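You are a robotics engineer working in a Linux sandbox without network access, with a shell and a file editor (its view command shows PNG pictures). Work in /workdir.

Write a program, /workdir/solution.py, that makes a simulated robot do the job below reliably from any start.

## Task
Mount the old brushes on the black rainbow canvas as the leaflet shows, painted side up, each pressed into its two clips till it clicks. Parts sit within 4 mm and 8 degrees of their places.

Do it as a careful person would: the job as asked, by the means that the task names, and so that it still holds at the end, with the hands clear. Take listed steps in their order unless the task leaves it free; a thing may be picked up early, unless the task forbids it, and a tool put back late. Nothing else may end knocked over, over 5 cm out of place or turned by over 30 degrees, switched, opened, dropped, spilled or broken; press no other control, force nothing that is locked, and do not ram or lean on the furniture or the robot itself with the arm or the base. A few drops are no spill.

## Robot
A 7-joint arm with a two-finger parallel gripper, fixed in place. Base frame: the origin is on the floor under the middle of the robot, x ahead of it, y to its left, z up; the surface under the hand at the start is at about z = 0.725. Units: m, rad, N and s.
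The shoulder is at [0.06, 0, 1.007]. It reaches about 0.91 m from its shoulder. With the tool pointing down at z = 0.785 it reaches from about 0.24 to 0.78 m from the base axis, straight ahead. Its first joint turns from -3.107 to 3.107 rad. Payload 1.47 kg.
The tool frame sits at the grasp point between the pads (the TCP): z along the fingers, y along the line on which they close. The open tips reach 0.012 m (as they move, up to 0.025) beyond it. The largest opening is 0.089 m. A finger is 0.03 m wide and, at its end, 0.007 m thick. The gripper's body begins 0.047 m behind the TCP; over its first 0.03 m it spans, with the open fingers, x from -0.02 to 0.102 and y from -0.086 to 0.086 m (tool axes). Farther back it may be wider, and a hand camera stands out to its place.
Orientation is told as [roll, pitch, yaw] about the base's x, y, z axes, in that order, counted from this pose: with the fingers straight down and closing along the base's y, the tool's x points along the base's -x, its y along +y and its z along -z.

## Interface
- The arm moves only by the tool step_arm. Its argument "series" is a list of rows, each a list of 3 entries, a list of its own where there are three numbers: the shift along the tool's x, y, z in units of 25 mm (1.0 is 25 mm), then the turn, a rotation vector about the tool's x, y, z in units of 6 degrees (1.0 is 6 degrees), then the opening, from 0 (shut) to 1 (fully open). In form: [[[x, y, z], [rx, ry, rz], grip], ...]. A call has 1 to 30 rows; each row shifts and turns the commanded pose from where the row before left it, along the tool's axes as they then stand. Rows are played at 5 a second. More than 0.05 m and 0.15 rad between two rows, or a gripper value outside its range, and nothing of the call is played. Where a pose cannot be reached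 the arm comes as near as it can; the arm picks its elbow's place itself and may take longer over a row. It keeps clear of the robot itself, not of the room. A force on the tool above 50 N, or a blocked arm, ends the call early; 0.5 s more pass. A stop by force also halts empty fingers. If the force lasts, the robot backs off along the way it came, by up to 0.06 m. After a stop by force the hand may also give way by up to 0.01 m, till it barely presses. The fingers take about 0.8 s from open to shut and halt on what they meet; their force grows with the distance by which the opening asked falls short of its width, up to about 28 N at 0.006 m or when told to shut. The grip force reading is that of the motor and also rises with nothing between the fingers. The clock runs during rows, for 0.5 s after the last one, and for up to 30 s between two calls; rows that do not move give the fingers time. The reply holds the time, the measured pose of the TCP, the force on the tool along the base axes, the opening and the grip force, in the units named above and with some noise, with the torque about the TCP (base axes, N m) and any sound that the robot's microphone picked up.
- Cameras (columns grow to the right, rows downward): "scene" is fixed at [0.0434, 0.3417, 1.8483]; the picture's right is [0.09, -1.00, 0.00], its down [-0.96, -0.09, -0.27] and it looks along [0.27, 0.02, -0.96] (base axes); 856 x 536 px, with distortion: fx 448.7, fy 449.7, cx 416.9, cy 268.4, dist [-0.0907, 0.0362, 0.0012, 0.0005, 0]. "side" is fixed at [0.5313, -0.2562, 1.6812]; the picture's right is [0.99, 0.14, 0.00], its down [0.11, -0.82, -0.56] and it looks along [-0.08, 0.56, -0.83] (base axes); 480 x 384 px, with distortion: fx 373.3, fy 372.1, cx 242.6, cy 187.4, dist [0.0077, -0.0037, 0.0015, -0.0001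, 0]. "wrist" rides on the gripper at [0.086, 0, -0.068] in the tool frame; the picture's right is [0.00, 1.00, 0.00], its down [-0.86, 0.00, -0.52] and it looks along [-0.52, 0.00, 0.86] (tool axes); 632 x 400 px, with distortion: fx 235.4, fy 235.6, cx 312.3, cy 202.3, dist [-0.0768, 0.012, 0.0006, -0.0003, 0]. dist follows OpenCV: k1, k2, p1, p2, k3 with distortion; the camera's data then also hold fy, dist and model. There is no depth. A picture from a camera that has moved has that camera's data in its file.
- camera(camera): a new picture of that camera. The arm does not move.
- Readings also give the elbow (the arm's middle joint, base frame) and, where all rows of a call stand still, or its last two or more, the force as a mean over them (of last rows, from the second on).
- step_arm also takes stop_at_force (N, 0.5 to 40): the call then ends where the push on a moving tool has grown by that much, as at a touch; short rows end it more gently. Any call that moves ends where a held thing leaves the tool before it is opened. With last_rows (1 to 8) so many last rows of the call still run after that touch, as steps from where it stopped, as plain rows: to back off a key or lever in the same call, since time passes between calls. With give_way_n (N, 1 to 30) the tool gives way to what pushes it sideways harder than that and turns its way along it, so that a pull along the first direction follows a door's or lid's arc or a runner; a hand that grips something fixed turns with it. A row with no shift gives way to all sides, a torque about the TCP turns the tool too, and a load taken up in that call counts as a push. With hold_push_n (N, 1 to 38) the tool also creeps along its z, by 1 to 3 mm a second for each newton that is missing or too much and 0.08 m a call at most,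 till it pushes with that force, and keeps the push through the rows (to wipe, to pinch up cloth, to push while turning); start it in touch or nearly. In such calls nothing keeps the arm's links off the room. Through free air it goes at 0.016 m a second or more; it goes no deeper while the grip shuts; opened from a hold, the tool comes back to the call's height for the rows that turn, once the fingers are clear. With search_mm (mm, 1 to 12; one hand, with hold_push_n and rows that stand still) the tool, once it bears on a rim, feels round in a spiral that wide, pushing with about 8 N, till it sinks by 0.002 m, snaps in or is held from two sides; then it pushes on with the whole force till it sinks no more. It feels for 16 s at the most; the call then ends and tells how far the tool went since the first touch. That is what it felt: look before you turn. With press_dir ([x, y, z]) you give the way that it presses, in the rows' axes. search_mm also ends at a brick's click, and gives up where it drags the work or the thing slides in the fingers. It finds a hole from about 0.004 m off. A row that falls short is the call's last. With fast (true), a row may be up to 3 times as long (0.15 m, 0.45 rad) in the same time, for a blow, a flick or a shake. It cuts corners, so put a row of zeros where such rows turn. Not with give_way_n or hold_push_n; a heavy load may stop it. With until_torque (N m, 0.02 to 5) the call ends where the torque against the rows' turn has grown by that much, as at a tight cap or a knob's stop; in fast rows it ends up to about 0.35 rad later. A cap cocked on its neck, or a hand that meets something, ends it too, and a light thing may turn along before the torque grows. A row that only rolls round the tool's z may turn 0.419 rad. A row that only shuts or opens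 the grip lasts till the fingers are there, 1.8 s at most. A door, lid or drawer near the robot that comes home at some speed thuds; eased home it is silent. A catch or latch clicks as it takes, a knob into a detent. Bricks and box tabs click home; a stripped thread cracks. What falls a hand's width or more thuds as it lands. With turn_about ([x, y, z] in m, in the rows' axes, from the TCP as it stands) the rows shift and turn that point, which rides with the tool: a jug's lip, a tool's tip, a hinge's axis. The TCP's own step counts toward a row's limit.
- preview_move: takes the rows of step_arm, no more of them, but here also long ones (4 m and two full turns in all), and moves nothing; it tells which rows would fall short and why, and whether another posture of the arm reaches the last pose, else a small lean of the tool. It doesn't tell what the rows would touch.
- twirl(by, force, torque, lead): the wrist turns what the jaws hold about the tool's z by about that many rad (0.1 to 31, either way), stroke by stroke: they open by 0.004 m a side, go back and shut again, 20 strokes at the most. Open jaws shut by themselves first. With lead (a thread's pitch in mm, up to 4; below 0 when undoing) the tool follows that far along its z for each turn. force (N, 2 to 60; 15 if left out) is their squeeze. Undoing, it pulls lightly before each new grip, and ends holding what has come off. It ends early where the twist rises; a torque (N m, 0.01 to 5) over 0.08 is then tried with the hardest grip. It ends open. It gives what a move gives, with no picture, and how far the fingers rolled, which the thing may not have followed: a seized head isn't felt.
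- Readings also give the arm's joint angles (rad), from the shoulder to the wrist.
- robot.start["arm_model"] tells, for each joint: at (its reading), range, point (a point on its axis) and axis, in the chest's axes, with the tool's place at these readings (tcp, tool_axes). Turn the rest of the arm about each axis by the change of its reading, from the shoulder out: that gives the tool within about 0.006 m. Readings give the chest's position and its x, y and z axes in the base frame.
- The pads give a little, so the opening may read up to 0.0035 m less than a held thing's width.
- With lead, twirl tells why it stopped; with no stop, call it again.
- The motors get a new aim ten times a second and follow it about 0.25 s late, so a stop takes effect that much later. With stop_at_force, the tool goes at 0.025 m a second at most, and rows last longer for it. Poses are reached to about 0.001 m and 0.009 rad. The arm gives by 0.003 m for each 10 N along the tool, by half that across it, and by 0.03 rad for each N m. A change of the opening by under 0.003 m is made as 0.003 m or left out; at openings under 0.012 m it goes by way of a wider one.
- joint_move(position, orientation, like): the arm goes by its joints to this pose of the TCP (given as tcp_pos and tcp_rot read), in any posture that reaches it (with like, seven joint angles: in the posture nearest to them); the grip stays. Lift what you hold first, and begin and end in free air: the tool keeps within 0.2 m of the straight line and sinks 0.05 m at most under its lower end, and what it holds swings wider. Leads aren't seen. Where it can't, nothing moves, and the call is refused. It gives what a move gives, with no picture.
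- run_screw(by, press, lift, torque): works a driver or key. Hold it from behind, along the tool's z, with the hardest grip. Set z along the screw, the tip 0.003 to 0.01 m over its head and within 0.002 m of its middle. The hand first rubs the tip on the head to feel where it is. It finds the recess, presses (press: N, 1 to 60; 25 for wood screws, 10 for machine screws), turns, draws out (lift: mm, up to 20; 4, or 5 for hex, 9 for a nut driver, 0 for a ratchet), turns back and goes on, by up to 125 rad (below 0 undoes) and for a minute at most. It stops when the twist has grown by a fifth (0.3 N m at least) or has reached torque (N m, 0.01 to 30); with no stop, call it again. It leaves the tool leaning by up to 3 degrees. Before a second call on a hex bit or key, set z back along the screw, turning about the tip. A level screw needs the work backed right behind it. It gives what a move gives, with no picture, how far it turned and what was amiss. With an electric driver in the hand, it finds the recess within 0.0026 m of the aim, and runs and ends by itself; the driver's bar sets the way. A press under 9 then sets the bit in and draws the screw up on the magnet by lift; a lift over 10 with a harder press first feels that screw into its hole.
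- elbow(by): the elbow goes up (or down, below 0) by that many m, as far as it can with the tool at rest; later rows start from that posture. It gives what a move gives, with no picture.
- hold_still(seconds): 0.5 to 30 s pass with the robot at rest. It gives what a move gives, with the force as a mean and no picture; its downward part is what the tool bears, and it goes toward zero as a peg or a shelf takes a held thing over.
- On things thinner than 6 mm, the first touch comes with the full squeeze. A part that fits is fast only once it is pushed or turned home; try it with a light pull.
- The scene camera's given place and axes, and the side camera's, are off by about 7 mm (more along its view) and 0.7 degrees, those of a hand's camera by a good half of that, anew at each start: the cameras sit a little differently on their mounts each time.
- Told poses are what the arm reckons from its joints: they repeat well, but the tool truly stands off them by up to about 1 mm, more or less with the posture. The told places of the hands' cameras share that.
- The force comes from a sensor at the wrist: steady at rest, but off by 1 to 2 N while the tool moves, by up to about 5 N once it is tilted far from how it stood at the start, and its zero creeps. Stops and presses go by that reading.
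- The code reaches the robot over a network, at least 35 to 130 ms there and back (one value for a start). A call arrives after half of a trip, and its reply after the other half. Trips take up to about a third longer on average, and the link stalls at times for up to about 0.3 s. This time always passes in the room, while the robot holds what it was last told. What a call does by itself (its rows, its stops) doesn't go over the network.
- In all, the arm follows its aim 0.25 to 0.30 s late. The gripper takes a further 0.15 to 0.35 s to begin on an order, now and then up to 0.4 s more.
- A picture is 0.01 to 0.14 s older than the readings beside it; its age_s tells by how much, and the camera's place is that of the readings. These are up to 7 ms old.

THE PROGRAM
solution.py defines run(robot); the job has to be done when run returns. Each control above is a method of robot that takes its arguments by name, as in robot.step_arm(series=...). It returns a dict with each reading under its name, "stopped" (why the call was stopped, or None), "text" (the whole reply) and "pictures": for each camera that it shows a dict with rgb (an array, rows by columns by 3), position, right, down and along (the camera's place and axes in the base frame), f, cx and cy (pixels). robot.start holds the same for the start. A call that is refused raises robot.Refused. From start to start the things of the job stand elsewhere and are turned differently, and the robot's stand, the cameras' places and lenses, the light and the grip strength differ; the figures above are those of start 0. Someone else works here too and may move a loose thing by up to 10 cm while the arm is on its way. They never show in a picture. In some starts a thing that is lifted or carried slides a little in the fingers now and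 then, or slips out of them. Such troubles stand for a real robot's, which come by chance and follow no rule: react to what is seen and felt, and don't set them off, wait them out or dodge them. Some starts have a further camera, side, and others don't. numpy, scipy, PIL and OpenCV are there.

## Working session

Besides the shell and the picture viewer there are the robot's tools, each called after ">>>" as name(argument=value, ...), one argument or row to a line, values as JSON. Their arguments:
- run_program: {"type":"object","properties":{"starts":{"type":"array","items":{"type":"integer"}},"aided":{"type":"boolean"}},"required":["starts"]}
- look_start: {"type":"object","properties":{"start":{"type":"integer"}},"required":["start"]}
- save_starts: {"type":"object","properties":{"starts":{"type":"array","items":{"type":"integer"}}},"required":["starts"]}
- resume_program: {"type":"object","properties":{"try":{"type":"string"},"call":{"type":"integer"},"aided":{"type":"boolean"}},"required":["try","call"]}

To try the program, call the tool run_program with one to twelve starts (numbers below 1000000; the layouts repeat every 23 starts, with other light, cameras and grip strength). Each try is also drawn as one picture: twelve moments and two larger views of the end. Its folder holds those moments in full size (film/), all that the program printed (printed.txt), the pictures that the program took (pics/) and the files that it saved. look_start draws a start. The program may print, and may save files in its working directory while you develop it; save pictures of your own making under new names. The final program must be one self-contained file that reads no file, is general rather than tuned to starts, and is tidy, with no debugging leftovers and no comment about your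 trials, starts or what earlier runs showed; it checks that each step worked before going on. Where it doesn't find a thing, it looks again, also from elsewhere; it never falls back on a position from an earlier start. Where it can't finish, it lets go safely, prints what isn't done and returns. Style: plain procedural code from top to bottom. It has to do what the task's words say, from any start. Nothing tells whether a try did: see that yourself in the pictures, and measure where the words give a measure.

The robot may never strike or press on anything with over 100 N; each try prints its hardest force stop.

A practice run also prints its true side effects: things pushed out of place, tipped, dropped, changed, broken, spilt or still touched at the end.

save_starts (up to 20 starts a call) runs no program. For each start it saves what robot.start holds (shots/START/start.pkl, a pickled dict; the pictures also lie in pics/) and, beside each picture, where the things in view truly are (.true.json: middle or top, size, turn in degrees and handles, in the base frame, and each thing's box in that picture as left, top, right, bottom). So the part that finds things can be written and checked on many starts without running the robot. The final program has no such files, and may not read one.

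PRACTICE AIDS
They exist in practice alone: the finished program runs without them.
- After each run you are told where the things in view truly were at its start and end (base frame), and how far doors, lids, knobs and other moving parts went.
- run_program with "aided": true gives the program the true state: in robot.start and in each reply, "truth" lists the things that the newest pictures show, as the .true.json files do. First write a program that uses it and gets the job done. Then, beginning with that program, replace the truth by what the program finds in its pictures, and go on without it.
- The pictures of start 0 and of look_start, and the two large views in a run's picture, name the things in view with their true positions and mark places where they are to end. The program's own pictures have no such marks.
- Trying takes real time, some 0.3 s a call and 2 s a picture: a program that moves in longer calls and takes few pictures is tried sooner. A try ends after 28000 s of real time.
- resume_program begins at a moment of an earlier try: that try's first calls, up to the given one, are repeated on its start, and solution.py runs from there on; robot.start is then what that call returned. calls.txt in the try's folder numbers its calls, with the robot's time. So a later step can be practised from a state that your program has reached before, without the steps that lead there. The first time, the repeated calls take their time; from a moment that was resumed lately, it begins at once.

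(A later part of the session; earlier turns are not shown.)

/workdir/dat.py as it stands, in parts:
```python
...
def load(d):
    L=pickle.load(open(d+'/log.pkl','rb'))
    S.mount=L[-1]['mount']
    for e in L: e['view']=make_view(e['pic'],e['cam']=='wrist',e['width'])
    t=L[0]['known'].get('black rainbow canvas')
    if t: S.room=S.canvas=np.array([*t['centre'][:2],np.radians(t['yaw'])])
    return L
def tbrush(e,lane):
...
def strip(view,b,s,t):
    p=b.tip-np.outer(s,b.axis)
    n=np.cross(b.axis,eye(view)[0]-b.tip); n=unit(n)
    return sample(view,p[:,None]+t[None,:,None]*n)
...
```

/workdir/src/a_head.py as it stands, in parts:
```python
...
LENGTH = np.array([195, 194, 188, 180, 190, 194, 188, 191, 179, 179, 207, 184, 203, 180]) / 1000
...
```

>>> run_program(
  starts=[27,40,36,32,41,35,42,25,39,34],
  aided=true,
)

```text
start 27: the program ran to its end; ended at 5866 s after 2848 calls; force stops 23, the hardest at 185 N; side effects: relief canvas on the floor; relief rest b on the floor; relief green flat on the floor; relief green round on the floor; relief yellow flat on the floor; relief yellow round on the floor; picture: runs/016_start27/film.png
truly, at the start (base frame, m): black rainbow canvas middle [0.431, 0.256, 0.744], turned -47.0 degrees; flat green brush middle [0.138, 0.458, 0.749], turned 45.0 degrees; pointed green brush middle [0.206, 0.52, 0.749], turned 45.0 degrees; flat yellow brush middle [0.062, 0.451, 0.745], turned 44.0 degrees; pointed yellow brush middle [0.639, -0.011, 0.749], turned -139.0 degrees; pointed orange brush middle [0.782, 0.106, 0.749], turned -139.0 degrees; flat orange brush middle [0.269, 0.587, 0.749], turned 45.0 degrees; flat red brush middle [0.238, 0.553, 0.749], turned 45.0 degrees; pointed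 red brush middle [0.175, 0.486, 0.749], turned 45.0 degrees; flat pink brush middle [0.856, 0.144, 0.731], turned -150.0 degrees; pointed pink brush middle [0.535, -0.09, 0.731], turned 33.0 degrees; pointed purple brush middle [0.718, 0.039, 0.749], turned -139.0 degrees; flat purple brush middle [0.678, 0.015, 0.749], turned -139.0 degrees; pointed blue brush middle [0.328, 0.709, 0.731], turned -65.0 degrees; flat blue brush middle [0.64, -0.082, 0.746], turned 44.0 degrees; brush rest middle [0.682, 0.01, 0.735], turned -49.0 degrees
truly, at the end (base frame, m): black rainbow canvas middle [0.77, -0.66, 0.127], turned 59.0 degrees; flat green brush middle [0.69, -0.816, 0.127], turned 59.0 degrees; pointed green brush middle [0.704, -0.794, 0.123], turned 59.0 degrees; flat yellow brush middle [0.718, -0.771, 0.122], turned 59.0 degrees; pointed yellow brush middle [1.204, -0.68, 0.006], turned 114.0 degrees; pointed orange brush middle [1.047, -0.762, 0.006], turned 157.0 degrees; flat orange brush middle [1.09, -0.652, 0.006], turned -52.0 degrees; flat red brush middle [0.938, -0.683, 0.006], turned 102.0 degrees; pointed red brush middle [0.139, 0.74, 0.731], turned -162.0 degrees; flat pink brush middle [0.856, 0.144, 0.731], turned -150.0 degrees; pointed pink brush middle [0.168, -0.419, 0.006], turned 144.0 degrees; pointed purple brush middle [1.107, -0.216, 0.006], turned 62.0 degrees; flat purple brush middle [1.06, -0.431, 0.006], turned -167.0 degrees; pointed blue brush middle [0.342, 0.66, 0.731], turned -155.0 degrees; flat blue brush middle [1.223, -0.566, 0.006], turned -112.0 degrees
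Not done: the pointed yellow brush is not in its clips.
Not done: the pointed orange brush is not in its clips.
Not done: the flat orange brush is not in its clips.
Not done: the flat red brush is not in its clips.
Not done: the pointed red brush is not in its clips.
Not done: the flat pink brush is not in its clips.
Not done: the pointed pink brush is not in its clips.
Not done: the pointed purple brush is not in its clips.
Not done: the flat purple brush is not in its clips.
Not done: the pointed blue brush is not in its clips.
Not done: the flat blue brush is not in its clips.

start 40: the program ran to its end; ended at 582 s after 394 calls; force stops 0; side effects: none; picture: runs/016_start40/film.png
truly, at the start (base frame, m): black rainbow canvas middle [0.454, 0.038, 0.744], turned -90.0 degrees; flat green brush middle [0.412, 0.355, 0.749], turned 7.0 degrees; pointed green brush middle [0.504, 0.362, 0.749], turned 7.0 degrees; flat yellow brush middle [0.464, 0.38, 0.749], turned 2.0 degrees; pointed yellow brush middle [0.264, -0.183, 0.731], turned -180.0 degrees; pointed orange brush middle [0.689, -0.388, 0.731], turned -81.0 degrees; flat orange brush middle [0.653, 0.465, 0.731], turned 62.0 degrees; flat red brush middle [0.529, 0.441, 0.742], turned 7.0 degrees; pointed red brush middle [0.265, 0.215, 0.731], turned 175.0 degrees; flat pink brush middle [0.71, -0.28, 0.731], turned -112.0 degrees; pointed pink brush middle [0.344, -0.283, 0.749], turned 172.0 degrees; pointed purple brush middle [0.524, -0.323, 0.749], turned 172.0 degrees; flat purple brush middle [0.48, -0.309, 0.749], turned 172.0 degrees; pointed blue brush middle [0.733, 0.356, 0.735], turned 86.0 degrees; flat blue brush middle [0.389, -0.294, 0.749], turned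 172.0 degrees; brush rest middle [0.503, 0.366, 0.735], turned -83.0 degrees
truly, at the end (base frame, m): black rainbow canvas middle [0.458, 0.038, 0.744], turned -91.0 degrees; flat green brush middle [0.46, 0.213, 0.757], turned -91.0 degrees; pointed green brush middle [0.456, 0.186, 0.757], turned -91.0 degrees; flat yellow brush middle [0.455, 0.159, 0.757], turned -91.0 degrees; pointed yellow brush middle [0.443, 0.132, 0.757], turned -91.0 degrees; pointed orange brush middle [0.449, 0.105, 0.757], turned -91.0 degrees; flat orange brush middle [0.452, 0.078, 0.757], turned -91.0 degrees; flat red brush middle [0.458, 0.051, 0.757], turned -91.0 degrees; pointed red brush middle [0.453, 0.024, 0.757], turned -91.0 degrees; flat pink brush middle [0.447, -0.003, 0.757], turned -91.0 degrees; pointed pink brush middle [0.446, -0.03, 0.757], turned -91.0 degrees; pointed purple brush middle [0.461, -0.057, 0.757], turned -91.0 degrees; flat purple brush middle [0.45, -0.084, 0.757], turned -90.0 degrees; pointed blue brush middle [0.455, -0.111, 0.757], turned -91.0 degrees; flat blue brush middle [0.447, -0.138, 0.757], turned -91.0 degrees; brush picture leaflet middle [0.71, 0.057, 0.858], turned -91.0 degrees

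start 36: the program ran to its end; ended at 553 s after 397 calls; force stops 0; side effects: none; picture: runs/016_start36/film.png
truly, at the start (base frame, m): black rainbow canvas middle [0.412, 0.39, 0.744], turned -43.0 degrees; flat green brush middle [0.1, 0.569, 0.749], turned 46.0 degrees; pointed green brush middle [0.192, 0.332, 0.731], turned 38.0 degrees; flat yellow brush middle [0.07, 0.534, 0.749], turned 46.0 degrees; pointed yellow brush middle [0.63, 0.095, 0.749], turned -122.0 degrees; pointed orange brush middle [0.79, 0.266, 0.731], turned -143.0 degrees; flat orange brush middle [0.301, 0.783, 0.731], turned -136.0 degrees; flat red brush middle [0.199, 0.665, 0.749], turned 46.0 degrees; pointed red brush middle [0.137, 0.597, 0.749], turned 46.0 degrees; flat pink brush middle [0.705, 0.211, 0.749], turned -122.0 degrees; pointed pink brush middle [0.543, -0.026, 0.731], turned 68.0 degrees; pointed purple brush middle [0.69, 0.166, 0.749], turned -122.0 degrees; flat purple brush middle [0.66, 0.131, 0.749], turned -122.0 degrees; pointed blue brush middle [0.231, 0.739, 0.749], turned 27.0 degrees; flat blue brush middle [0.609, 0.054, 0.749], turned -122.0 degrees; brush rest middle [0.164, 0.635, 0.735], turned -44.0 degrees
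truly, at the end (base frame, m): black rainbow canvas middle [0.414, 0.392, 0.744], turned -42.0 degrees; flat green brush middle [0.284, 0.509, 0.757], turned -42.0 degrees; pointed green brush middle [0.301, 0.489, 0.757], turned -42.0 degrees; flat yellow brush middle [0.32, 0.47, 0.757], turned -42.0 degrees; pointed yellow brush middle [0.332, 0.443, 0.757], turned -42.0 degrees; pointed orange brush middle [0.357, 0.429, 0.757], turned -42.0 degrees; flat orange brush middle [0.379, 0.414, 0.757], turned -42.0 degrees; flat red brush middle [0.403, 0.4, 0.757], turned -42.0 degrees; pointed red brush middle [0.42, 0.379, 0.757], turned -42.0 degrees; flat pink brush middle [0.436, 0.356, 0.757], turned -42.0 degrees; pointed pink brush middle [0.456, 0.338, 0.757], turned -42.0 degrees; pointed purple brush middle [0.486, 0.331, 0.757], turned -42.0 degrees; flat purple brush middle [0.499, 0.305, 0.757], turned -42.0 degrees; pointed blue brush middle [0.523, 0.291, 0.757], turned -42.0 degrees; flat blue brush middle [0.537, 0.267, 0.757], turned -42.0 degrees

start 32: the program ran to its end; ended at 5950 s after 2679 calls; force stops 6, the hardest at 74 N; side effects: relief purple round on the floor; relief purple flat on the floor; picture: runs/016_start32/film.png
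truly, at the start (base frame, m): black rainbow canvas middle [0.435, -0.115, 0.744], turned -90.0 degrees; flat green brush middle [0.339, 0.253, 0.749], turned -2.0 degrees; pointed green brush middle [0.431, 0.245, 0.749], turned -2.0 degrees; flat yellow brush middle [0.264, 0.266, 0.731], turned 177.0 degrees; pointed yellow brush middle [0.45, -0.445, 0.75], turned 175.0 degrees; pointed orange brush middle [0.674, -0.527, 0.731], turned 157.0 degrees; flat orange brush middle [0.523, 0.246, 0.749], turned -2.0 degrees; flat red brush middle [0.654, 0.239, 0.731], turned -22.0 degrees; pointed red brush middle [0.474, 0.288, 0.747], turned 0.0 degrees; flat pink brush middle [0.587, -0.488, 0.749], turned 171.0 degrees; pointed pink brush middle [0.36, -0.447, 0.749], turned 171.0 degrees; pointed purple brush middle [0.54, -0.491, 0.749], turned 171.0 degrees; flat purple brush middle [0.495, -0.476, 0.749], turned 171.0 degrees; pointed blue brush middle [0.569, 0.245, 0.749], turned -2.0 degrees; flat blue brush middle [0.405, -0.459, 0.749], turned 171.0 degrees; brush rest middle [0.494, -0.482, 0.735], turned -99.0 degrees
truly, at the end (base frame, m): black rainbow canvas middle [0.362, -0.195, 0.744], turned -87.0 degrees; flat green brush middle [0.353, -0.019, 0.757], turned -87.0 degrees; pointed green brush middle [0.35, -0.047, 0.757], turned -87.0 degrees; flat yellow brush middle [0.416, -0.145, 0.761], turned -107.0 degrees; pointed yellow brush middle [0.318, -0.103, 0.763], turned 102.0 degrees; pointed orange brush middle [0.706, -0.542, 0.731], turned 141.0 degrees; flat orange brush middle [0.415, -0.239, 0.757], turned 77.0 degrees; flat red brush middle [0.654, 0.239, 0.731], turned -22.0 degrees; pointed red brush middle [0.475, 0.289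, 0.747], turned 0.0 degrees; flat pink brush middle [0.584, -0.488, 0.749], turned 173.0 degrees; pointed pink brush middle [0.568, -0.401, 0.741], turned 3.0 degrees; pointed purple brush middle [0.054, -0.463, 0.006], turned 101.0 degrees; flat purple brush middle [0.291, -0.347, 0.006], turned 103.0 degrees; pointed blue brush middle [0.642, -0.458, 0.748], turned 66.0 degrees; flat blue brush middle [0.601, -0.492, 0.756], turned -93.0 degrees; brush picture leaflet middle [0.693, -0.223, 0.858], turned -72.0 degrees
Not done: the pointed yellow brush is not in its clips.
Not done: the pointed orange brush is not in its clips.
Not done: the flat orange brush is not in its clips.
Not done: the flat red brush is not in its clips.
Not done: the pointed red brush is not in its clips.
Not done: the flat pink brush is not in its clips.
Not done: the pointed pink brush is not in its clips.
Not done: the pointed purple brush is not in its clips.
Not done: the flat purple brush is not in its clips.
Not done: the pointed blue brush is not in its clips.
Not done: the flat blue brush is not in its clips.

start 41: the program did not end by itself; ended at 5261 s after 2531 calls; force stops 2, the hardest at 68 N; side effects: relief rest b tipped; relief canvas on the floor; relief rest b on the floor; relief green flat on the floor; relief green round on the floor; relief yellow flat on the floor; picture: runs/016_start41/film.png
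truly, at the start (base frame, m): black rainbow canvas middle [0.443, 0.133, 0.744], turned -87.0 degrees; flat green brush middle [0.399, 0.518, 0.743], turned 11.0 degrees; pointed green brush middle [0.459, 0.465, 0.749], turned 8.0 degrees; flat yellow brush middle [0.305, 0.489, 0.747], turned 15.0 degrees; pointed yellow brush middle [0.255, -0.028, 0.731], turned 175.0 degrees; pointed orange brush middle [0.67, -0.193, 0.735], turned 77.0 degrees; flat orange brush middle [0.55, 0.48, 0.749], turned 8.0 degrees; flat red brush middle [0.505, 0.472, 0.749], turned 8.0 degrees; pointed red brush middle [0.252, 0.263, 0.731], turned 8.0 degrees; flat pink brush middle [0.648, -0.283, 0.739], turned -122.0 degrees; pointed pink brush middle [0.322, -0.196, 0.749], turned 177.0 degrees; pointed purple brush middle [0.504, -0.22, 0.749], turned 177.0 degrees; flat purple brush middle [0.418, -0.214, 0.749], turned 0.0 degrees; pointed blue brush middle [0.674, 0.53, 0.731], turned 73.0 degrees; flat blue brush middle [0.367, -0.203, 0.749], turned 177.0 degrees; brush rest middle [0.459, -0.216, 0.735], turned -93.0 degrees
truly, at the end (base frame, m): black rainbow canvas middle [0.131, -0.899, 0.021], turned 20.0 degrees; flat green brush middle [-0.033, -0.959, 0.009], turned 20.0 degrees; pointed green brush middle [-0.009, -0.947, 0.009], turned 20.0 degrees; flat yellow brush middle [0.016, -0.936, 0.009], turned 20.0 degrees; pointed yellow brush middle [0.168, -0.812, 0.006], turned 99.0 degrees; pointed orange brush middle [0.045, -0.913, 0.006], turned -174.0 degrees; flat orange brush middle [0.394, -1.031, 0.006], turned -128.0 degrees; flat red brush middle [0.362, 0.033, 0.732], turned 90.0 degrees; pointed red brush middle [0.661, 0.195, 0.731],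 turned -76.0 degrees; flat pink brush middle [0.594, -0.863, 0.006], turned -5.0 degrees; pointed pink brush middle [0.144, -1.394, 0.006], turned -46.0 degrees; pointed purple brush middle [0.34, -1.036, 0.006], turned -119.0 degrees; flat purple brush middle [0.49, -0.62, 0.006], turned -95.0 degrees; pointed blue brush middle [0.285, 0.182, 0.731], turned -101.0 degrees; flat blue brush middle [0.382, -1.286, 0.006], turned 1.0 degrees
Not done: the pointed yellow brush is not in its clips.
Not done: the pointed orange brush is not in its clips.
Not done: the flat orange brush is not in its clips.
Not done: the flat red brush is not in its clips.
Not done: the pointed red brush is not in its clips.
Not done: the flat pink brush is not in its clips.
Not done: the pointed pink brush is not in its clips.
Not done: the pointed purple brush is not in its clips.
Not done: the flat purple brush is not in its clips.
Not done: the pointed blue brush is not in its clips.
Not done: the flat blue brush is not in its clips.

start 35: the program ran to its end; ended at 568 s after 433 calls; force stops 0; side effects: none; picture: runs/016_start35/film.png
truly, at the start (base frame, m): black rainbow canvas middle [0.432, 0.263, 0.744], turned -47.0 degrees; flat green brush middle [0.111, 0.514, 0.749], turned 34.0 degrees; pointed green brush middle [0.189, 0.562, 0.749], turned 34.0 degrees; flat yellow brush middle [0.075, 0.485, 0.749], turned 34.0 degrees; pointed yellow brush middle [0.636, 0.007, 0.749], turned -139.0 degrees; pointed orange brush middle [0.835, 0.139, 0.74], turned 88.0 degrees; flat orange brush middle [0.263, 0.617, 0.749], turned 34.0 degrees; flat red brush middle [0.217, 0.592, 0.749], turned -152.0 degrees; pointed red brush middle [0.152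, 0.535, 0.749], turned 34.0 degrees; flat pink brush middle [0.742, 0.096, 0.749], turned -139.0 degrees; pointed pink brush middle [0.567, -0.053, 0.749], turned -139.0 degrees; pointed purple brush middle [0.714, 0.058, 0.749], turned -139.0 degrees; flat purple brush middle [0.675, 0.033, 0.749], turned -139.0 degrees; pointed blue brush middle [0.337, 0.665, 0.731], turned 48.0 degrees; flat blue brush middle [0.503, -0.067, 0.731], turned 42.0 degrees; brush picture leaflet middle [0.626, 0.445, 0.858], turned -49.0 degrees
truly, at the end (base frame, m): black rainbow canvas middle [0.336, 0.309, 0.744], turned -59.0 degrees; flat green brush middle [0.247, 0.46, 0.757], turned -59.0 degrees; pointed green brush middle [0.258, 0.435, 0.757], turned -59.0 degrees; flat yellow brush middle [0.27, 0.412, 0.757], turned -59.0 degrees; pointed yellow brush middle [0.274, 0.382, 0.757], turned -59.0 degrees; pointed orange brush middle [0.293, 0.363, 0.757], turned -59.0 degrees; flat orange brush middle [0.31, 0.341, 0.757], turned -59.0 degrees; flat red brush middle [0.329, 0.321, 0.757], turned -59.0 degrees; pointed red brush middle [0.339, 0.295, 0.757], turned -59.0 degrees; flat pink brush middle [0.347, 0.269, 0.757], turned -60.0 degrees; pointed pink brush middle [0.361, 0.246, 0.757], turned -59.0 degrees; pointed purple brush middle [0.388, 0.23, 0.757], turned -60.0 degrees; flat purple brush middle [0.393, 0.201, 0.757], turned -60.0 degrees; pointed blue brush middle [0.411, 0.181, 0.757], turned -59.0 degrees; flat blue brush middle [0.418, 0.154, 0.757], turned -59.0 degrees; brush picture leaflet middle [0.626, 0.445, 0.858], turned -49.0 degrees

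start 42: the program ran to its end; ended at 691 s after 493 calls; force stops 0; side effects: none; picture: runs/016_start42/film.png
truly, at the start (base frame, m): black rainbow canvas middle [0.533, 0.029, 0.744], turned -89.0 degrees; flat green brush middle [0.45, 0.415, 0.749], turned -13.0 degrees; pointed green brush middle [0.539, 0.391, 0.749], turned -13.0 degrees; flat yellow brush middle [0.395, 0.49, 0.743], turned 11.0 degrees; pointed yellow brush middle [0.494, -0.288, 0.749], turned 180.0 degrees; pointed orange brush middle [0.678, -0.293, 0.749], turned 180.0 degrees; flat orange brush middle [0.765, 0.363, 0.731], turned -51.0 degrees; flat red brush middle [0.584, 0.381, 0.749], turned -13.0 degrees; pointed red brush middle [0.494, 0.399, 0.749], turned -13.0 degrees; flat pink brush middle [0.632, -0.292, 0.749], turned 180.0 degrees; pointed pink brush middle [0.346, -0.169, 0.731], turned 1.0 degrees; pointed purple brush middle [0.586, -0.302, 0.749], turned 180.0 degrees; flat purple brush middle [0.742, -0.313, 0.731], turned -166.0 degrees; pointed blue brush middle [0.675, 0.365, 0.749], turned -13.0 degrees; flat blue brush middle [0.448, -0.292, 0.749], turned 180.0 degrees; brush picture leaflet middle [0.821, 0.032, 0.858], turned -90.0 degrees
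truly, at the end (base frame, m): black rainbow canvas middle [0.535, 0.008, 0.744], turned -89.0 degrees; flat green brush middle [0.532, 0.184, 0.757], turned -89.0 degrees; pointed green brush middle [0.529, 0.157, 0.757], turned -89.0 degrees; flat yellow brush middle [0.528, 0.13, 0.757], turned -89.0 degrees; pointed yellow brush middle [0.517, 0.102, 0.757], turned -89.0 degrees; pointed orange brush middle [0.524, 0.076, 0.757], turned -89.0 degrees; flat orange brush middle [0.527, 0.049, 0.757], turned -89.0 degrees; flat red brush middle [0.534, 0.022, 0.757], turned -89.0 degrees; pointed red brush middle [0.531, -0.005, 0.757], turned -89.0 degrees; flat pink brush middle [0.525, -0.032, 0.757], turned -88.0 degrees; pointed pink brush middle [0.526, -0.059, 0.757], turned -89.0 degrees; pointed purple brush middle [0.542, -0.086, 0.757], turned -89.0 degrees; flat purple brush middle [0.531, -0.113, 0.757], turned -89.0 degrees; pointed blue brush middle [0.537, -0.14, 0.757], turned -89.0 degrees; flat blue brush middle [0.53, -0.167, 0.757], turned -89.0 degrees; brush picture leaflet middle [0.821, 0.032, 0.858], turned -90.0 degrees

start 25: the program ran to its end; ended at 548 s after 401 calls; force stops 0; side effects: none; picture: runs/016_start25/film.png
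truly, at the start (base frame, m): black rainbow canvas middle [0.445, -0.113, 0.744], turned -86.0 degrees; flat green brush middle [0.331, 0.23, 0.749], turned 3.0 degrees; pointed green brush middle [0.42, 0.24, 0.749], turned 3.0 degrees; flat yellow brush middle [0.285, 0.224, 0.749], turned 3.0 degrees; pointed yellow brush middle [0.469, -0.481, 0.749], turned -172.0 degrees; pointed orange brush middle [0.652, -0.462, 0.749], turned -172.0 degrees; flat orange brush middle [0.638, 0.273, 0.731], turned -168.0 degrees; flat red brush middle [0.26, 0.002, 0.731], turned 172.0 degrees; pointed red brush middle [0.502, 0.261, 0.749], turned 2.0 degrees; flat pink brush middle [0.607, -0.466, 0.749], turned -172.0 degrees; pointed pink brush middle [0.252, -0.362, 0.731], turned -174.0 degrees; pointed purple brush middle [0.689, -0.48, 0.731], turned 13.0 degrees; flat purple brush middle [0.516, -0.481, 0.749], turned -172.0 degrees; pointed blue brush middle [0.561, 0.242, 0.749], turned 3.0 degrees; flat blue brush middle [0.424, -0.49, 0.749], turned -172.0 degrees; brush rest middle [0.516, -0.487, 0.735], turned -82.0 degrees
truly, at the end (base frame, m): black rainbow canvas middle [0.443, -0.112, 0.744], turned -86.0 degrees; flat green brush middle [0.43, 0.063, 0.757], turned -85.0 degrees; pointed green brush middle [0.428, 0.036, 0.757], turned -85.0 degrees; flat yellow brush middle [0.429, 0.009, 0.757], turned -86.0 degrees; pointed yellow brush middle [0.419, -0.019, 0.757], turned -86.0 degrees; pointed orange brush middle [0.428, -0.046, 0.757], turned -86.0 degrees; flat orange brush middle [0.433, -0.072, 0.757], turned -86.0 degrees; flat red brush middle [0.441, -0.099, 0.757], turned -86.0 degrees; pointed red brush middle [0.439, -0.126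, 0.757], turned -86.0 degrees; flat pink brush middle [0.435, -0.153, 0.757], turned -86.0 degrees; pointed pink brush middle [0.437, -0.18, 0.757], turned -86.0 degrees; pointed purple brush middle [0.455, -0.206, 0.757], turned -85.0 degrees; flat purple brush middle [0.446, -0.234, 0.757], turned -85.0 degrees; pointed blue brush middle [0.453, -0.26, 0.757], turned -85.0 degrees; flat blue brush middle [0.447, -0.288, 0.757], turned -85.0 degrees; brush picture leaflet middle [0.711, -0.083, 0.858], turned -92.0 degrees

start 39: the program ran to its end; ended at 928 s after 640 calls; force stops 0; side effects: none; picture: runs/016_start39/film.png
truly, at the start (base frame, m): black rainbow canvas middle [0.43, 0.249, 0.744], turned -44.0 degrees; flat green brush middle [0.15, 0.473, 0.749], turned 54.0 degrees; pointed green brush middle [0.208, 0.544, 0.749], turned 54.0 degrees; flat yellow brush middle [0.126, 0.433, 0.749], turned 54.0 degrees; pointed yellow brush middle [0.504, -0.081, 0.731], turned 51.0 degrees; pointed orange brush middle [0.835, 0.176, 0.731], turned -135.0 degrees; flat orange brush middle [0.26, 0.621, 0.749], turned 54.0 degrees; flat red brush middle [0.235, 0.582, 0.749], turned 54.0 degrees; pointed red brush middle [0.183, 0.506, 0.749], turned 54.0 degrees; flat pink brush middle [0.721, 0.083, 0.749], turned -133.0 degrees; pointed pink brush middle [0.563, -0.083, 0.749], turned -133.0 degrees; pointed purple brush middle [0.827, 0.122, 0.731], turned 46.0 degrees; flat purple brush middle [0.661, 0.014, 0.749], turned -133.0 degrees; pointed blue brush middle [0.334, 0.708, 0.735], turned -123.0 degrees; flat blue brush middle [0.659, -0.088, 0.743], turned -141.0 degrees; brush picture leaflet middle [0.602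, 0.453, 0.858], turned -49.0 degrees
truly, at the end (base frame, m): black rainbow canvas middle [0.439, 0.25, 0.744], turned -44.0 degrees; flat green brush middle [0.312, 0.371, 0.757], turned -43.0 degrees; pointed green brush middle [0.329, 0.349, 0.757], turned -43.0 degrees; flat yellow brush middle [0.348, 0.33, 0.757], turned -43.0 degrees; pointed yellow brush middle [0.359, 0.303, 0.757], turned -43.0 degrees; pointed orange brush middle [0.383, 0.289, 0.757], turned -43.0 degrees; flat orange brush middle [0.405, 0.272, 0.757], turned -43.0 degrees; flat red brush middle [0.429, 0.258, 0.757], turned -44.0 degrees; pointed red brush middle [0.445, 0.237, 0.757], turned -44.0 degrees; flat pink brush middle [0.461, 0.214, 0.757], turned -43.0 degrees; pointed pink brush middle [0.48, 0.195, 0.757], turned -44.0 degrees; pointed purple brush middle [0.511, 0.187, 0.757], turned -44.0 degrees; flat purple brush middle [0.523, 0.161, 0.757], turned -44.0 degrees; pointed blue brush middle [0.546, 0.146, 0.757], turned -44.0 degrees; flat blue brush middle [0.56, 0.122, 0.757], turned -44.0 degrees; brush picture leaflet middle [0.602, 0.453, 0.858], turned -49.0 degrees

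start 34: the program ran to its end; ended at 572 s after 418 calls; force stops 0; side effects: none; picture: runs/016_start34/film.png
truly, at the start (base frame, m): black rainbow canvas middle [0.379, 0.373, 0.744], turned -44.0 degrees; flat green brush middle [-0.011, 0.59, 0.74], turned 50.0 degrees; pointed green brush middle [0.152, 0.632, 0.749], turned 47.0 degrees; flat yellow brush middle [0.061, 0.44, 0.731], turned 43.0 degrees; pointed yellow brush middle [0.574, 0.12, 0.749], turned -140.0 degrees; pointed orange brush middle [0.718, 0.235, 0.749], turned -140.0 degrees; flat orange brush middle [0.212, 0.702, 0.749], turned 47.0 degrees; flat red brush middle [0.183, 0.666, 0.749], turned 47.0 degrees; pointed red brush middle [0.1, 0.585, 0.749], turned -141.0 degrees; flat pink brush middle [0.791, 0.27, 0.731], turned -157.0 degrees; pointed pink brush middle [0.555, -0.019, 0.741], turned -150.0 degrees; pointed purple brush middle [0.653, 0.169, 0.749], turned -140.0 degrees; flat purple brush middle [0.613, 0.145, 0.749], turned -140.0 degrees; pointed blue brush middle [0.243, 0.736, 0.749], turned 47.0 degrees; flat blue brush middle [0.541, 0.088, 0.749], turned -140.0 degrees; brush rest middle [0.148, 0.635, 0.735], turned -43.0 degrees
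truly, at the end (base frame, m): black rainbow canvas middle [0.377, 0.373, 0.744], turned -43.0 degrees; flat green brush middle [0.249, 0.493, 0.757], turned -43.0 degrees; pointed green brush middle [0.266, 0.472, 0.757], turned -43.0 degrees; flat yellow brush middle [0.285, 0.452, 0.757], turned -43.0 degrees; pointed yellow brush middle [0.297, 0.425, 0.757], turned -43.0 degrees; pointed orange brush middle [0.321, 0.412, 0.757], turned -43.0 degrees; flat orange brush middle [0.343, 0.396, 0.757], turned -43.0 degrees; flat red brush middle [0.367, 0.382, 0.757], turned -43.0 degrees; pointed red brush middle [0.384, 0.36, 0.757], turned -43.0 degrees; flat pink brush middle [0.399, 0.337, 0.757], turned -43.0 degrees; pointed pink brush middle [0.419, 0.319, 0.757], turned -43.0 degrees; pointed purple brush middle [0.449, 0.312, 0.757], turned -43.0 degrees; flat purple brush middle [0.461, 0.286, 0.757], turned -43.0 degrees; pointed blue brush middle [0.485, 0.271, 0.757], turned -43.0 degrees; flat blue brush middle [0.499, 0.246, 0.757], turned -43.0 degrees; brush picture leaflet middle [0.561, 0.574, 0.858], turned -44.0 degrees
```

```bash
cd /workdir; cat > short.sh <<'E'
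#!/bin/bash
grep -v "  press\|likeness\|heard: snap" $1/dbg.txt | sed -e 's/: the force on the tool changed.*\] \[/ [/' -e 's/\(\.[0-9]\{3\}\)[0-9]*/\1/g' | grep -v "> step_arm stopped in row [0-9]* \[" | uniq -f2 | cut -c1-${2:-170}
E
chmod +x short.sh; for s in 27 32 41; do echo == $s; ./short.sh runs/016_start$s | awk '/LANE 1 /{f=1} f{print; n++} n>44{exit}'; done
```

```text
== 27
[74 121] LANE 1 True
[76 124] side 0.600 -0.071 0.056 err [-2.9  0.6  5.3] z0.750 p-1.0 t11
[78 126] hover 0.641 err [-0.8 -2.3  0.2] z0.745 p-10.5 t11
[78 126] grip (offset=(0.041), aside=0, opening=0.021, blocked=(0.0), cost=(12.0), pitch=(0.0), roll=(0.0))
[80 131] down short -0.052 low 3.365 err [-0.223  0.241  0.052] [-0.1 -0.2  0.1] [ 1.094  0.614  0.632  1.969 -0.599  0.906 -0.241]
[81 132] shut 0.011 [ 0.  -0.1  0.1] [-0.223  0.241  0.052]
[82 132]   truth in hand shut [ 0.87  -2.584  0.044] 11
[85 137]   truth in hand carry [-0.291 -1.326 -0.379] 8
[85 137] track [-0.098  0.204  0.276] 0.826
[85 137]   slid [0. 0. 0.] 0.775
[87 141] laid False [ 0.148 -0.48  -0.152] [-0.2 -0.2  0.1] 0.011 [ 0.56   0.421  0.302  2.107 -0.202  0.641  0.267]
[91 145]   truth in lane [0.639 0.59  1.   ] 0.0 1
[93 147] track [ 0.244  1.021 -2.694] 0.862
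[93 147] inspect 0.0 -0.5 0.947
[102 157] pressed True False 25.5
[102 157] LANE 2 True
[104 160] side 0.666 -0.147 -0.172 err [ 10.7   6.3 -12.7] z0.736 p2.6 t0
[106 167] hover 0.642 err [1.5 0.6 0. ] z0.749 p0.0 t0
[106 167] grip (offset=(0.029), aside=0, opening=0.021, blocked=(0.076), cost=(12.0), pitch=(0.0), roll=(0.0))
[108 171] down short -0.3 low 19.135 err [ 0.304 -0.485  0.3  ] [0.  0.  0.1] [ 0.169  0.791 -0.335  1.527  0.305  0.876  0.583]
[109 172] shut 0.011 [0.  0.1 0.1] [ 0.37  -0.561  0.1  ]
[110 172]   truth in hand shut [-1.481  1.057 -0.002] 0
[111 173]   > step_arm stopped in row 3: the held thing left the tool; the commanded pose is  ['stopped in row 3: the held thing left the tool; the commanded pose is now 
[113 177] track [-0.417 -0.432 -1.147] 0.940
[125 195] leaflet [-0.033  0.165 -0.743] 0.878 cast [-0.005  0.023] [0.043 0.155]
[125 195] loose 1:0.50/-0.18 2:0.58/0.03 2:0.56/-0.17 3:0.78/0.13 3:0.77/-0.08 4:0.61/0.06 4:0.44/-0.07 4:0.30/-0.10 5:0.77/-0.21 5:0.74/0.19 6:0.92/-0.13 6:0.91/0.30
[127 212] side 0.661 -0.162 -0.177 err [-5.2 -1.9 -1.6] z0.747 p-0.0 t0
[129 214] hover 0.594 err [-2.7 -0.6  0. ] z0.749 p0.0 t0
[129 214] grip (offset=(0.088), aside=0, opening=0.021, blocked=(0.192), cost=(9.712), pitch=(0.0), roll=(0.0))
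[131 219] down short -0.8 low 18.67 err [-0.074 -0.084  0.8  ] [ 0.2 -0.1  0. ] [-0.279  0.654  0.297  1.752 -0.257  0.773 -2.149]
[132 220] shut 0.011 [ 0.1 -0.1  0. ] [-0.207  0.065  0.4  ]
[133 220]   truth in hand shut [2.764 0.771 0.006] 1
[136 225]   truth in hand carry [ 0.369 -0.588 -0.263] 8
[136 225] track [ 0.537 -0.04  -1.571] 0.933
[136 225]   slid [  -3.    0. -150.] 0.531
[138 229] laid True [-0.05   0.069 -9.291] [ 0.3  0.  -0.2] 0.011 [ 0.424  0.171  0.368  2.505 -0.229  0.326  0.265]
[142 233]   truth in lane [0.396 1.705 4.   ] 182.0 20
[144 235] track [ 0.227 -0.154  2.645] 0.917
[144 235] inspect 22.5 -3.5 0.931
[147 241] regrip 0.56 0.0 -0.003 True 0.012 [-0.008 -2.19  -0.58 ]
[153 248]   truth in lane [ 0.544 -1.119  4.   ] 192.0 67
[155 251] track [ 0.548 -0.988  1.66 ] 0.917
[155 251] inspect -22.5 -3.5 0.928
[158 257] regrip 0.0 0.0 -0.003 True 0.012 [ 0.647 -0.12  -1.3  ]
[164 264]   truth in lane [ 0.023 -4.687  4.   ] 191.0 67
== 32
[69 111] LANE 1 True
[71 114] side 0.817 -0.000 0.052 err [-0.3 -0.5  4. ] z0.735 p-0.0 t29
[73 116] hover 0.721 err [ 0.5 -1.5  2.3] z0.733 p-0.3 t29
[73 116] grip (offset=(0.092), aside=0, opening=0.021, blocked=(0.747), cost=(5.806), pitch=(0.0), roll=(0.0))
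[75 120] down short 4.899 low 8.560 err [ 0.887 -0.419 -4.9  ] [ 0.  -0.6  0.3] [-0.871 -0.141  1.861  2.74   0.38   0.379  2.257]
[77 122] grip (offset=(0.029), aside=0, opening=0.021, blocked=(0.686), cost=(14.4), pitch=(0.0), roll=(0.0))
[79 125] down short 5.153 low 8.448 err [-0.21  -0.06  -5.154] [ 0.9 -0.3  0.9] [-0.213 -0.197  1.138  2.896  0.532  0.368  2.044]
[81 127] grip (offset=(0.084), aside=0, opening=0.021, blocked=(0.741), cost=(19.079), pitch=(0.0), roll=(0.0))
[83 130] down short 4.737 low 8.417 err [-0.474  0.134 -4.738] [-0.2 -0.2  2.4] [-0.862 -0.094  1.82   2.763  0.25   0.367  2.351]
[85 132] grip (offset=(0.143), aside=0, opening=0.021, blocked=(0.710), cost=(27.345), pitch=(0.0), roll=(0.0))
[87 136] down short 4.404 low 8.355 err [ 0.239 -0.014 -4.404] [-0.2 -0.5  0.5] [-1.009 -0.325  2.087  2.564  0.637  0.494  2.143]
[91 141] track [-1.001  0.311 -0.827] 0.990
[103 159] leaflet [ 0.046  0.182 -0.743] 0.917 cast [0.004 0.05 ] [0.068 0.175]
[103 159] loose 1:0.51/0.05 1:0.49/-0.17 2:0.83/-0.12 2:0.68/0.08 3:0.89/-0.12 3:0.86/0.14 4:0.67/-0.11 4:0.66/0.06 5:0.87/0.26 5:0.84/-0.20 5:0.28/0.12 6:0.96/-0.18 6:0.
[105 174] side 0.826 -0.000 0.045 err [-0.5 -1.4  3. ] z0.734 p-0.2 t29
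[107 177] hover 0.716 err [ 0.4 -1.3  3. ] z0.734 p-0.3 t29
[107 177] grip (offset=(0.017), aside=0, opening=0.021, blocked=(0.048), cost=(28.8), pitch=(0.0), roll=(0.0))
[109 181] down short 0.109 low 4.155 err [-0.094 -0.133 -0.11 ] [-0.1 -0.5  0.1] [ 0.044 -0.143  0.813  2.937  0.346  0.314  2.142]
[110 182] shut 0.010 [ 0.1 -0.4 -0.1] [ 0.011 -0.038 -0.01 ]
[111 182]   truth in hand shut [-0.296 -0.396  2.042] 31
[114 187]   truth in hand carry [ 0.413 -0.13   2.932] 31
[114 187] track [ 0.881 -0.226  0.037] 0.946
[116 191] laid False [ 0.089 -0.572 -0.69 ] [-0.1 -0.1  0.6] 0.010 [-0.017  0.255  0.031  2.337 -0.016  0.552  0.024]
[120 194]   truth in lane [ 0.5 -1.2  0. ] 0.0 45
[122 197] track [0.028 0.142 0.368] 0.867
[122 197] inspect 37.5 1.0 0.951
[125 202] regrip 0.56 0.0 0.001 True 0.012 [0.481 0.487 0.338]
[131 210]   truth in lane [ 0.5 -0.2  1. ] 1.0 1
[133 212] track [-0.145 -0.831  2.265] 0.871
[133 212] inspect 0.0 -0.5 0.950
[140 219] pressed True False 18.3
[140 219] LANE 2 True
[142 223] side 0.695 -0.167 -0.171 err [-2.4 -0.9 -1.7] z0.748 p1.4 t2
[144 225] hover 0.644 err [-1.1  0.6 -1. ] z0.749 p0.0 t2
[144 225] grip (offset=(0.080), aside=0, opening=0.021, blocked=(0.132), cost=(0.0), pitch=(0.0), roll=(0.0))
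[146 229] down short 0.5 low 19.97 err [-0.539  0.759 -0.5  ] [-0.4 -0.3  1.9] [-0.588  0.665 -0.291  1.733  0.253  0.78  -2.492]
[147 231] shut 0.012 [-0.4 -0.2  2.2] [-0.539  0.759 -0.4  ]
[148 231]   truth in hand shut [ 1.068 -0.156 -1.002] 2
[151 236]   truth in hand carry [ 0.917 -0.247 -1.555] 10
[151 236] track [-0.072  0.093 -1.538] 0.954
[151 236]   slid [  -5.6    4.  -170. ] 0.778
[153 240] laid True [ 0.244 -0.294 -2.699] [-0.6 -0.8 -0.7] 0.012 [ 0.131 -0.024 -0.194  2.761  0.037  0.237 -0.099]
[157 243]   truth in lane [0.5  1.55 5.  ] 179.0 23
[159 246] track [-0.294 -0.022  0.677] 0.912
[159 246] inspect 45.0 -2.0 0.861
== 41grep: runs/016_start41/dbg.txt: No such file or directory
```

```bash
cd /workdir && ./short.sh runs/016_start27 150 | awk '/\[164 264\]/{f=1} f{print; n++} n>150{exit}' | grep -v "leaflet\|truth in hand" | cut -c1-150 | head -90; grep -n "force on the tool" runs/016_start27/dbg.txt | grep -v "changed by" | head -5 | cut -c1-250
```

```text
[164 264]   truth in lane [ 0.023 -4.687  4.   ] 191.0 67
[166 266] track [ 0.047 -0.174 -0.181] 0.916
[166 266] inspect 15.0 5.0 0.935
[169 271] regrip 0.0 0.0 0.005 True 0.012 [ 0.425 -0.361  0.4  ]
[175 280]   truth in lane [0.47  0.293 4.   ] 193.0 69
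[177 282] track [-0.304 -0.093 -1.132] 0.922
[177 282] inspect -22.5 -3.5 0.928
[188 294] pressed False False 41.0
[190 296]   truth in lane [0.47  0.293 4.   ] 192.0 68
[192 298] track [ 0.109 -0.021  1.074] 0.917
[192 298] inspect -15.0 -3.5 0.926
[195 304] regrip 0.0 0.58 -0.003 True 0.012 [ 0.012 -0.114  0.6  ]
[202 315] regrip 0.0 0.0 0.0 True 0.012 [0.339 0.132 0.   ]
[208 322]   truth in lane [-0.125 -1.863  4.   ] 191.0 66
[210 324] track [0.194 0.073 0.8  ] 0.917
[210 324] inspect -15.0 -3.5 0.920
[221 336] pressed False False 43.2
[223 337]   truth in lane [-0.125 -1.863  4.   ] 191.0 66
[225 340] track [-0.039 -0.132 -0.399] 0.922
[225 340] inspect -15.0 -3.5 0.920
[228 346] regrip 0.0 0.58 -0.003 True 0.012 [ 0.131  0.011 -1.3  ]
[235 357] regrip 0.0 0.0 0.0 True 0.012 [ 0.144 -0.293 -0.9  ]
[241 365]   truth in lane [-0.647 -5.43   5.   ] 182.0 22
[243 367] track [ 0.03  -0.195  0.241] 0.906
[243 367] inspect 30.0 5.5 0.910
[246 372] regrip 0.0 0.0 0.005 True 0.012 [ 0.699 -0.041 -1.4  ]
[252 380] MOVED pointed yellow brush [0.354, 0.313, 0.762] [0.358, 0.316, 0.761] 134.0 134.0 ('survey', 3)
[252 380] track [-0.136 -0.266  0.626] 0.970
[264 400] loose 1:0.53/-0.03 2:0.58/-0.18 2:0.56/0.02 3:0.78/0.12 3:0.77/-0.09 4:0.65/0.06 4:0.44/-0.07 5:0.75/-0.15 5:0.73/0.21 6:0.92/-0.13 6:0.91/0
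[266 418]   > joint_move None [] [0.579, -0.335, 0.019, 2.14, 0.007, 1.337, -0.007]
[268 420] side 0.542 -0.081 -0.031 err [  2.2  13.3 -31.3] z0.729 p0.8 t21
[270 421] hover 0.577 err [ 1.8 -1.1  1.4] z0.762 p-5.1 t21
[270 421] grip (offset=(0.029), aside=0, opening=0.021, blocked=(0.060), cost=(12.0), pitch=(0.0), roll=(0.0))
[272 426] down short 1.346 low 27.567 err [ 0.554  1.085 -1.346] [ 0.1 -1.2  2.9] [ 0.689  0.435  0.11   2.039 -0.056  0.757  0.113]
[273 427] shut 0.012 [-1.6 -0.6  0.2] [-0.392  0.015 -0.058]
[277 429] track [ 1.147  0.767 -0.866] 0.947
[277 429]   slid [-0.8  0.  10. ] 0.846
[279 433] laid False [ 0.483 -0.427 -1.242] [-0.3  0.2  2. ] 0.012 [ 0.688  0.389  0.115  2.129 -0.079  0.63   0.127]
[283 437]   truth in lane [0.396 1.705 4.   ] 181.0 22
[285 439] track [-0.73  -0.073 -1.206] 0.906
[285 439] inspect 30.0 -1.0 0.902
[288 445] regrip 0.56 0.0 -0.001 True 0.012 [ 0.406 -2.632  0.051]
[294 453]   truth in lane [-0.943  0.219  4.   ] 183.0 34
[296 455] track [ 0.224 -0.386  2.729] 0.917
[296 455] inspect 22.5 -3.5 0.928
[299 461] regrip 0.0 0.0 -0.003 True 0.012 [-0.229 -0.384 -1.4  ]
[305 468]   truth in lane [ 0.618 -2.532  4.   ] 182.0 23
[307 471] track [ 0.226 -0.368 -0.702] 0.917
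[307 471] inspect 7.5 -3.5 0.927
[310 478] regrip 0.0 0.0 -0.003 True 0.012 [-0.336 -0.374  0.2  ]
[316 485]   truth in lane [-0.647 -5.43   4.   ] 182.0 23
[318 488] track [ 0.312 -0.416 -0.407] 0.918
[318 488] inspect 22.5 5.0 0.938
[321 494] regrip 0.0 0.0 0.005 True 0.012 [-0.385 -0.637  0.5  ]
[327 502]   truth in lane [-0.199 -0.45   4.   ] 182.0 23
[329 504] track [-0.138  0.055  1.397] 0.922
[329 504] inspect 22.5 -3.5 0.924
[341 516] pressed False False 45.3
[343 518]   truth in lane [-0.199 -0.45   4.   ] 182.0 23
[345 520] track [ 0.007 -0.002 -1.403] 0.906
[345 520] inspect 30.0 -3.5 0.936
[348 526] regrip 0.56 0.0 -0.003 True 0.012 [ 0.263 -2.272 -0.529]
[354 535]   truth in lane [ 0.023 -4.687  5.   ] 184.0 38
[356 537] track [ 0.141 -0.023  3.077] 0.923
[356 537] inspect 15.0 -3.0 0.931
[367 548]   > step_arm stopped in row 1: the force on the tool passed its limit at 52 N (the  ['stopped in row 1: the force on the tool passed its lim
[368 549] pressed False False 39.7
[370 550]   truth in lane [ 0.023 -4.687  5.   ] 184.0 38
[372 553] track [-0.153 -0.394 -1.044] 0.927
[372 553] inspect 22.5 -3.5 0.928
[375 559] regrip 0.56 0.0 -0.003 True 0.013 [ 0.137 -2.125  1.031]
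[381 567] track [-0.179 -0.329  9.151] 0.965
[393 586] loose 1:0.52/0.00 2:0.59/0.05 2:0.57/-0.16 2:0.37/-0.15 2:0.33/0.01 3:0.79/0.14 3:0.78/-0.11 3:0.33/0.04 4:0.63/0.05 4:0.43/-0.06 5:0.75/0.1
[395 604] side 0.620 0.085 0.000 err [71.2 29.8  6.5] z0.768 p1.1 t68
[397 606] hover 0.451 err [63.5 28.3 -1.6] z0.760 p-0.9 t68
[397 606] grip (offset=(0.080), aside=0, opening=0.021, blocked=(0.090), cost=(0.0), pitch=(0.0), roll=(0.0))
[399 610] down short 0.360 low 30.767 err [-0.388 -0.073 -0.36 ] [-0.2 -0.2  1.6] [ 0.36   0.461  0.51   2.082 -0.346  0.7    0.374]
[400 612] shut 0.011 [ 0.3 -0.6  0. ] [-0.356  0.21   0.639]
[404 614] MOVED black rainbow canvas [0.435, 0.256, 0.744] [0.435, 0.221, 0.772] -47.0 -46.0 ('carry', 3)
[404 614] MOVED flat green brush [0.316, 0.385, 0.757] [0.316, 0.345, 0.809] -47.0 -46.0 ('carry', 3)
[404 614] MOVED pointed green brush [0.332, 0.363, 0.757] [0.332, 0.324, 0.805] -47.0 -46.0 ('carry', 3)
[404 614] MOVED flat yellow brush [0.349, 0.342, 0.757] [0.349, 0.303, 0.801] -47.0 -46.0 ('carry', 3)
[404 614] track [-5.456 -6.353 51.272] 0.0
[405 616]   > step_arm stopped in row 4: the held thing left the tool; the commanded pose is  ['heard: thud', 'stopped in row 4: the held thing left t
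[406 616] MOVED black rainbow canvas [0.435, 0.221, 0.772] [0.436, 0.192, 0.744] -46.0 -44.0 ('carry', 3)
[406 616] MOVED flat green brush [0.316, 0.345, 0.809] [0.309, 0.313, 0.757] -46.0 -44.0 ('carry', 3)
[406 616] MOVED pointed green brush [0.332, 0.324, 0.805] [0.326, 0.292, 0.757] -46.0 -43.0 ('carry', 3)
[406 616] MOVED flat yellow brush [0.349, 0.303, 0.801] [0.345, 0.273, 0.757] -46.0 -43.0 ('carry', 3)
[406 616] MOVED pointed pink brush [0.535, -0.09, 0.731] [0.55, -0.11, 0.731] 33.0 32.0 ('carry', 3)
[406 616] track [ -0.226   3.584 -13.951] 0.0
233:[367 548]   > step_arm stopped in row 1: the force on the tool passed its limit at 52 N (the  ['stopped in row 1: the force on the tool passed its limit at 52 N (the readings are from after the stop); the commanded pose is now the measured one'] 
939:[1980 4051]   > step_arm stopped in row 9: the force on the tool passed its limit at 115 N (the ['stopped in row 9: the force on the tool passed its limit at 115 N (the readings are from after the stop); the commanded pose is now the measured one
945:[1984 4058]   > step_arm stopped in row 10: the force on the tool passed its limit at 114 N (th ['out of reach, approached as far as the arm can: row 10 (row 10: the arm is stretched; short by 0.005 m and 0.0 rad)', 'stopped in row 10: the force 
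953:[1988 4065]   > step_arm stopped in row 16: the force on the tool passed its limit at 176 N (th ['stopped in row 16: the force on the tool passed its limit at 176 N (the readings are from after the stop); the commanded pose is now the measured on
993:[2035 4154]   > step_arm stopped in row 16: the force on the tool passed its limit at 185 N (th ['stopped in row 16: the force on the tool passed its limit at 185 N (the readings are from after the stop); the commanded pose is now the measured on
```

View /workdir/runs/016_start27/film.png

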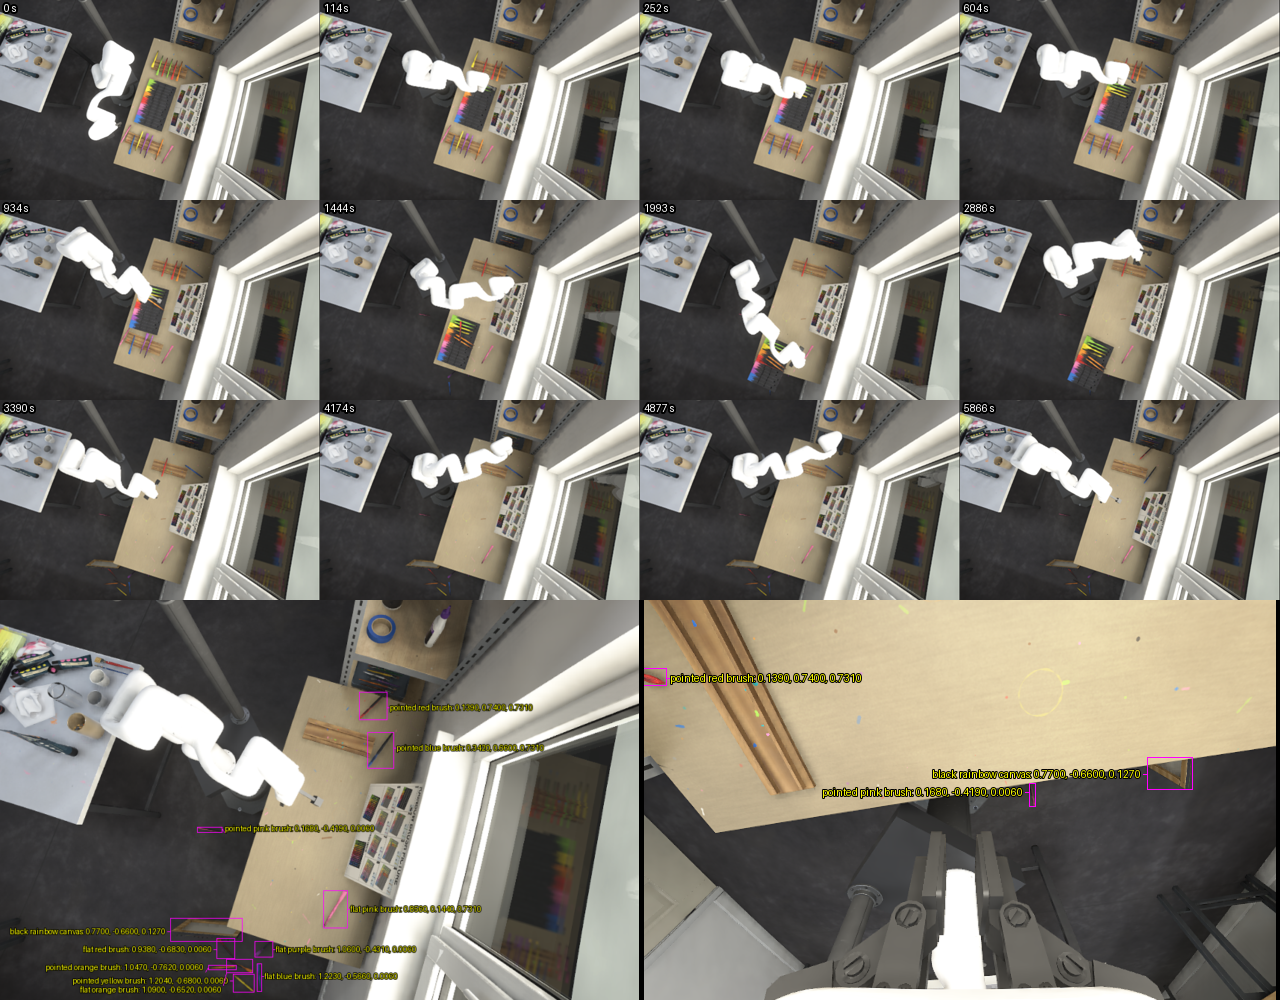

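```bash
cd /workdir && cat mont.py && cat > v25.py <<'E'
from dat import *
# keeps the first part of a log, for quicker loading
for d,n in (('runs/016_start27',170),('runs/016_start32',200)):
    L=pickle.load(open(d+'/log.pkl','rb'))
    print(d,len(L))
    L=[e for e in L if e['call']<=n+100]
    pickle.dump(L,open(d+'/log.pkl','wb'))
E
python v25.py; cat > v26.py <<'E'
from dat import *
rows=[]
for d in sys.argv[2:]:
    L=load(d);k=int(sys.argv[1])
    es=[e for e in L if e['tag'] in (('side',k),('hover',k))][:2]
    for e in es:
        b=tbrush(e,k)
        rgb,seen=strip(e['view'],b,np.arange(-0.02,LENGTH[k]+0.02,0.00025),np.arange(-0.014,0.014,0.00025))
        rows.append(np.clip(rgb.transpose(1,0,2),0,255).astype(np.uint8))
im=np.vstack([np.hstack(rows[i:i+2]) for i in range(0,len(rows),2)])
cv2.imwrite('/tmp/m1.png',im[...,::-1])
E
python v26.py 3 runs/016_start{27,32,40,36,35,42,25,39,34}
```

```text
import sys,pickle,cv2,numpy as np
def mont(ims,cols,out='/tmp/m1.png'):
    h=max(i.shape[0] for i in ims);w=max(i.shape[1] for i in ims)
    W=np.zeros((h*((len(ims)+cols-1)//cols),w*cols,3),np.uint8)
    for k,i in enumerate(ims):
        if i.ndim==2: i=np.dstack([i]*3)
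        W[(k//cols)*h:(k//cols)*h+i.shape[0],(k%cols)*w:(k%cols)*w+i.shape[1]]=i
    cv2.imwrite(out,W[...,::-1])
def up(i,s): return cv2.resize(np.ascontiguousarray(i),None,fx=s,fy=s,interpolation=cv2.INTER_CUBIC)
def gam(i,g=0.5): return (255*(i/255.)**g).astype(np.uint8)
runs/016_start27 1208
runs/016_start32 1208
```

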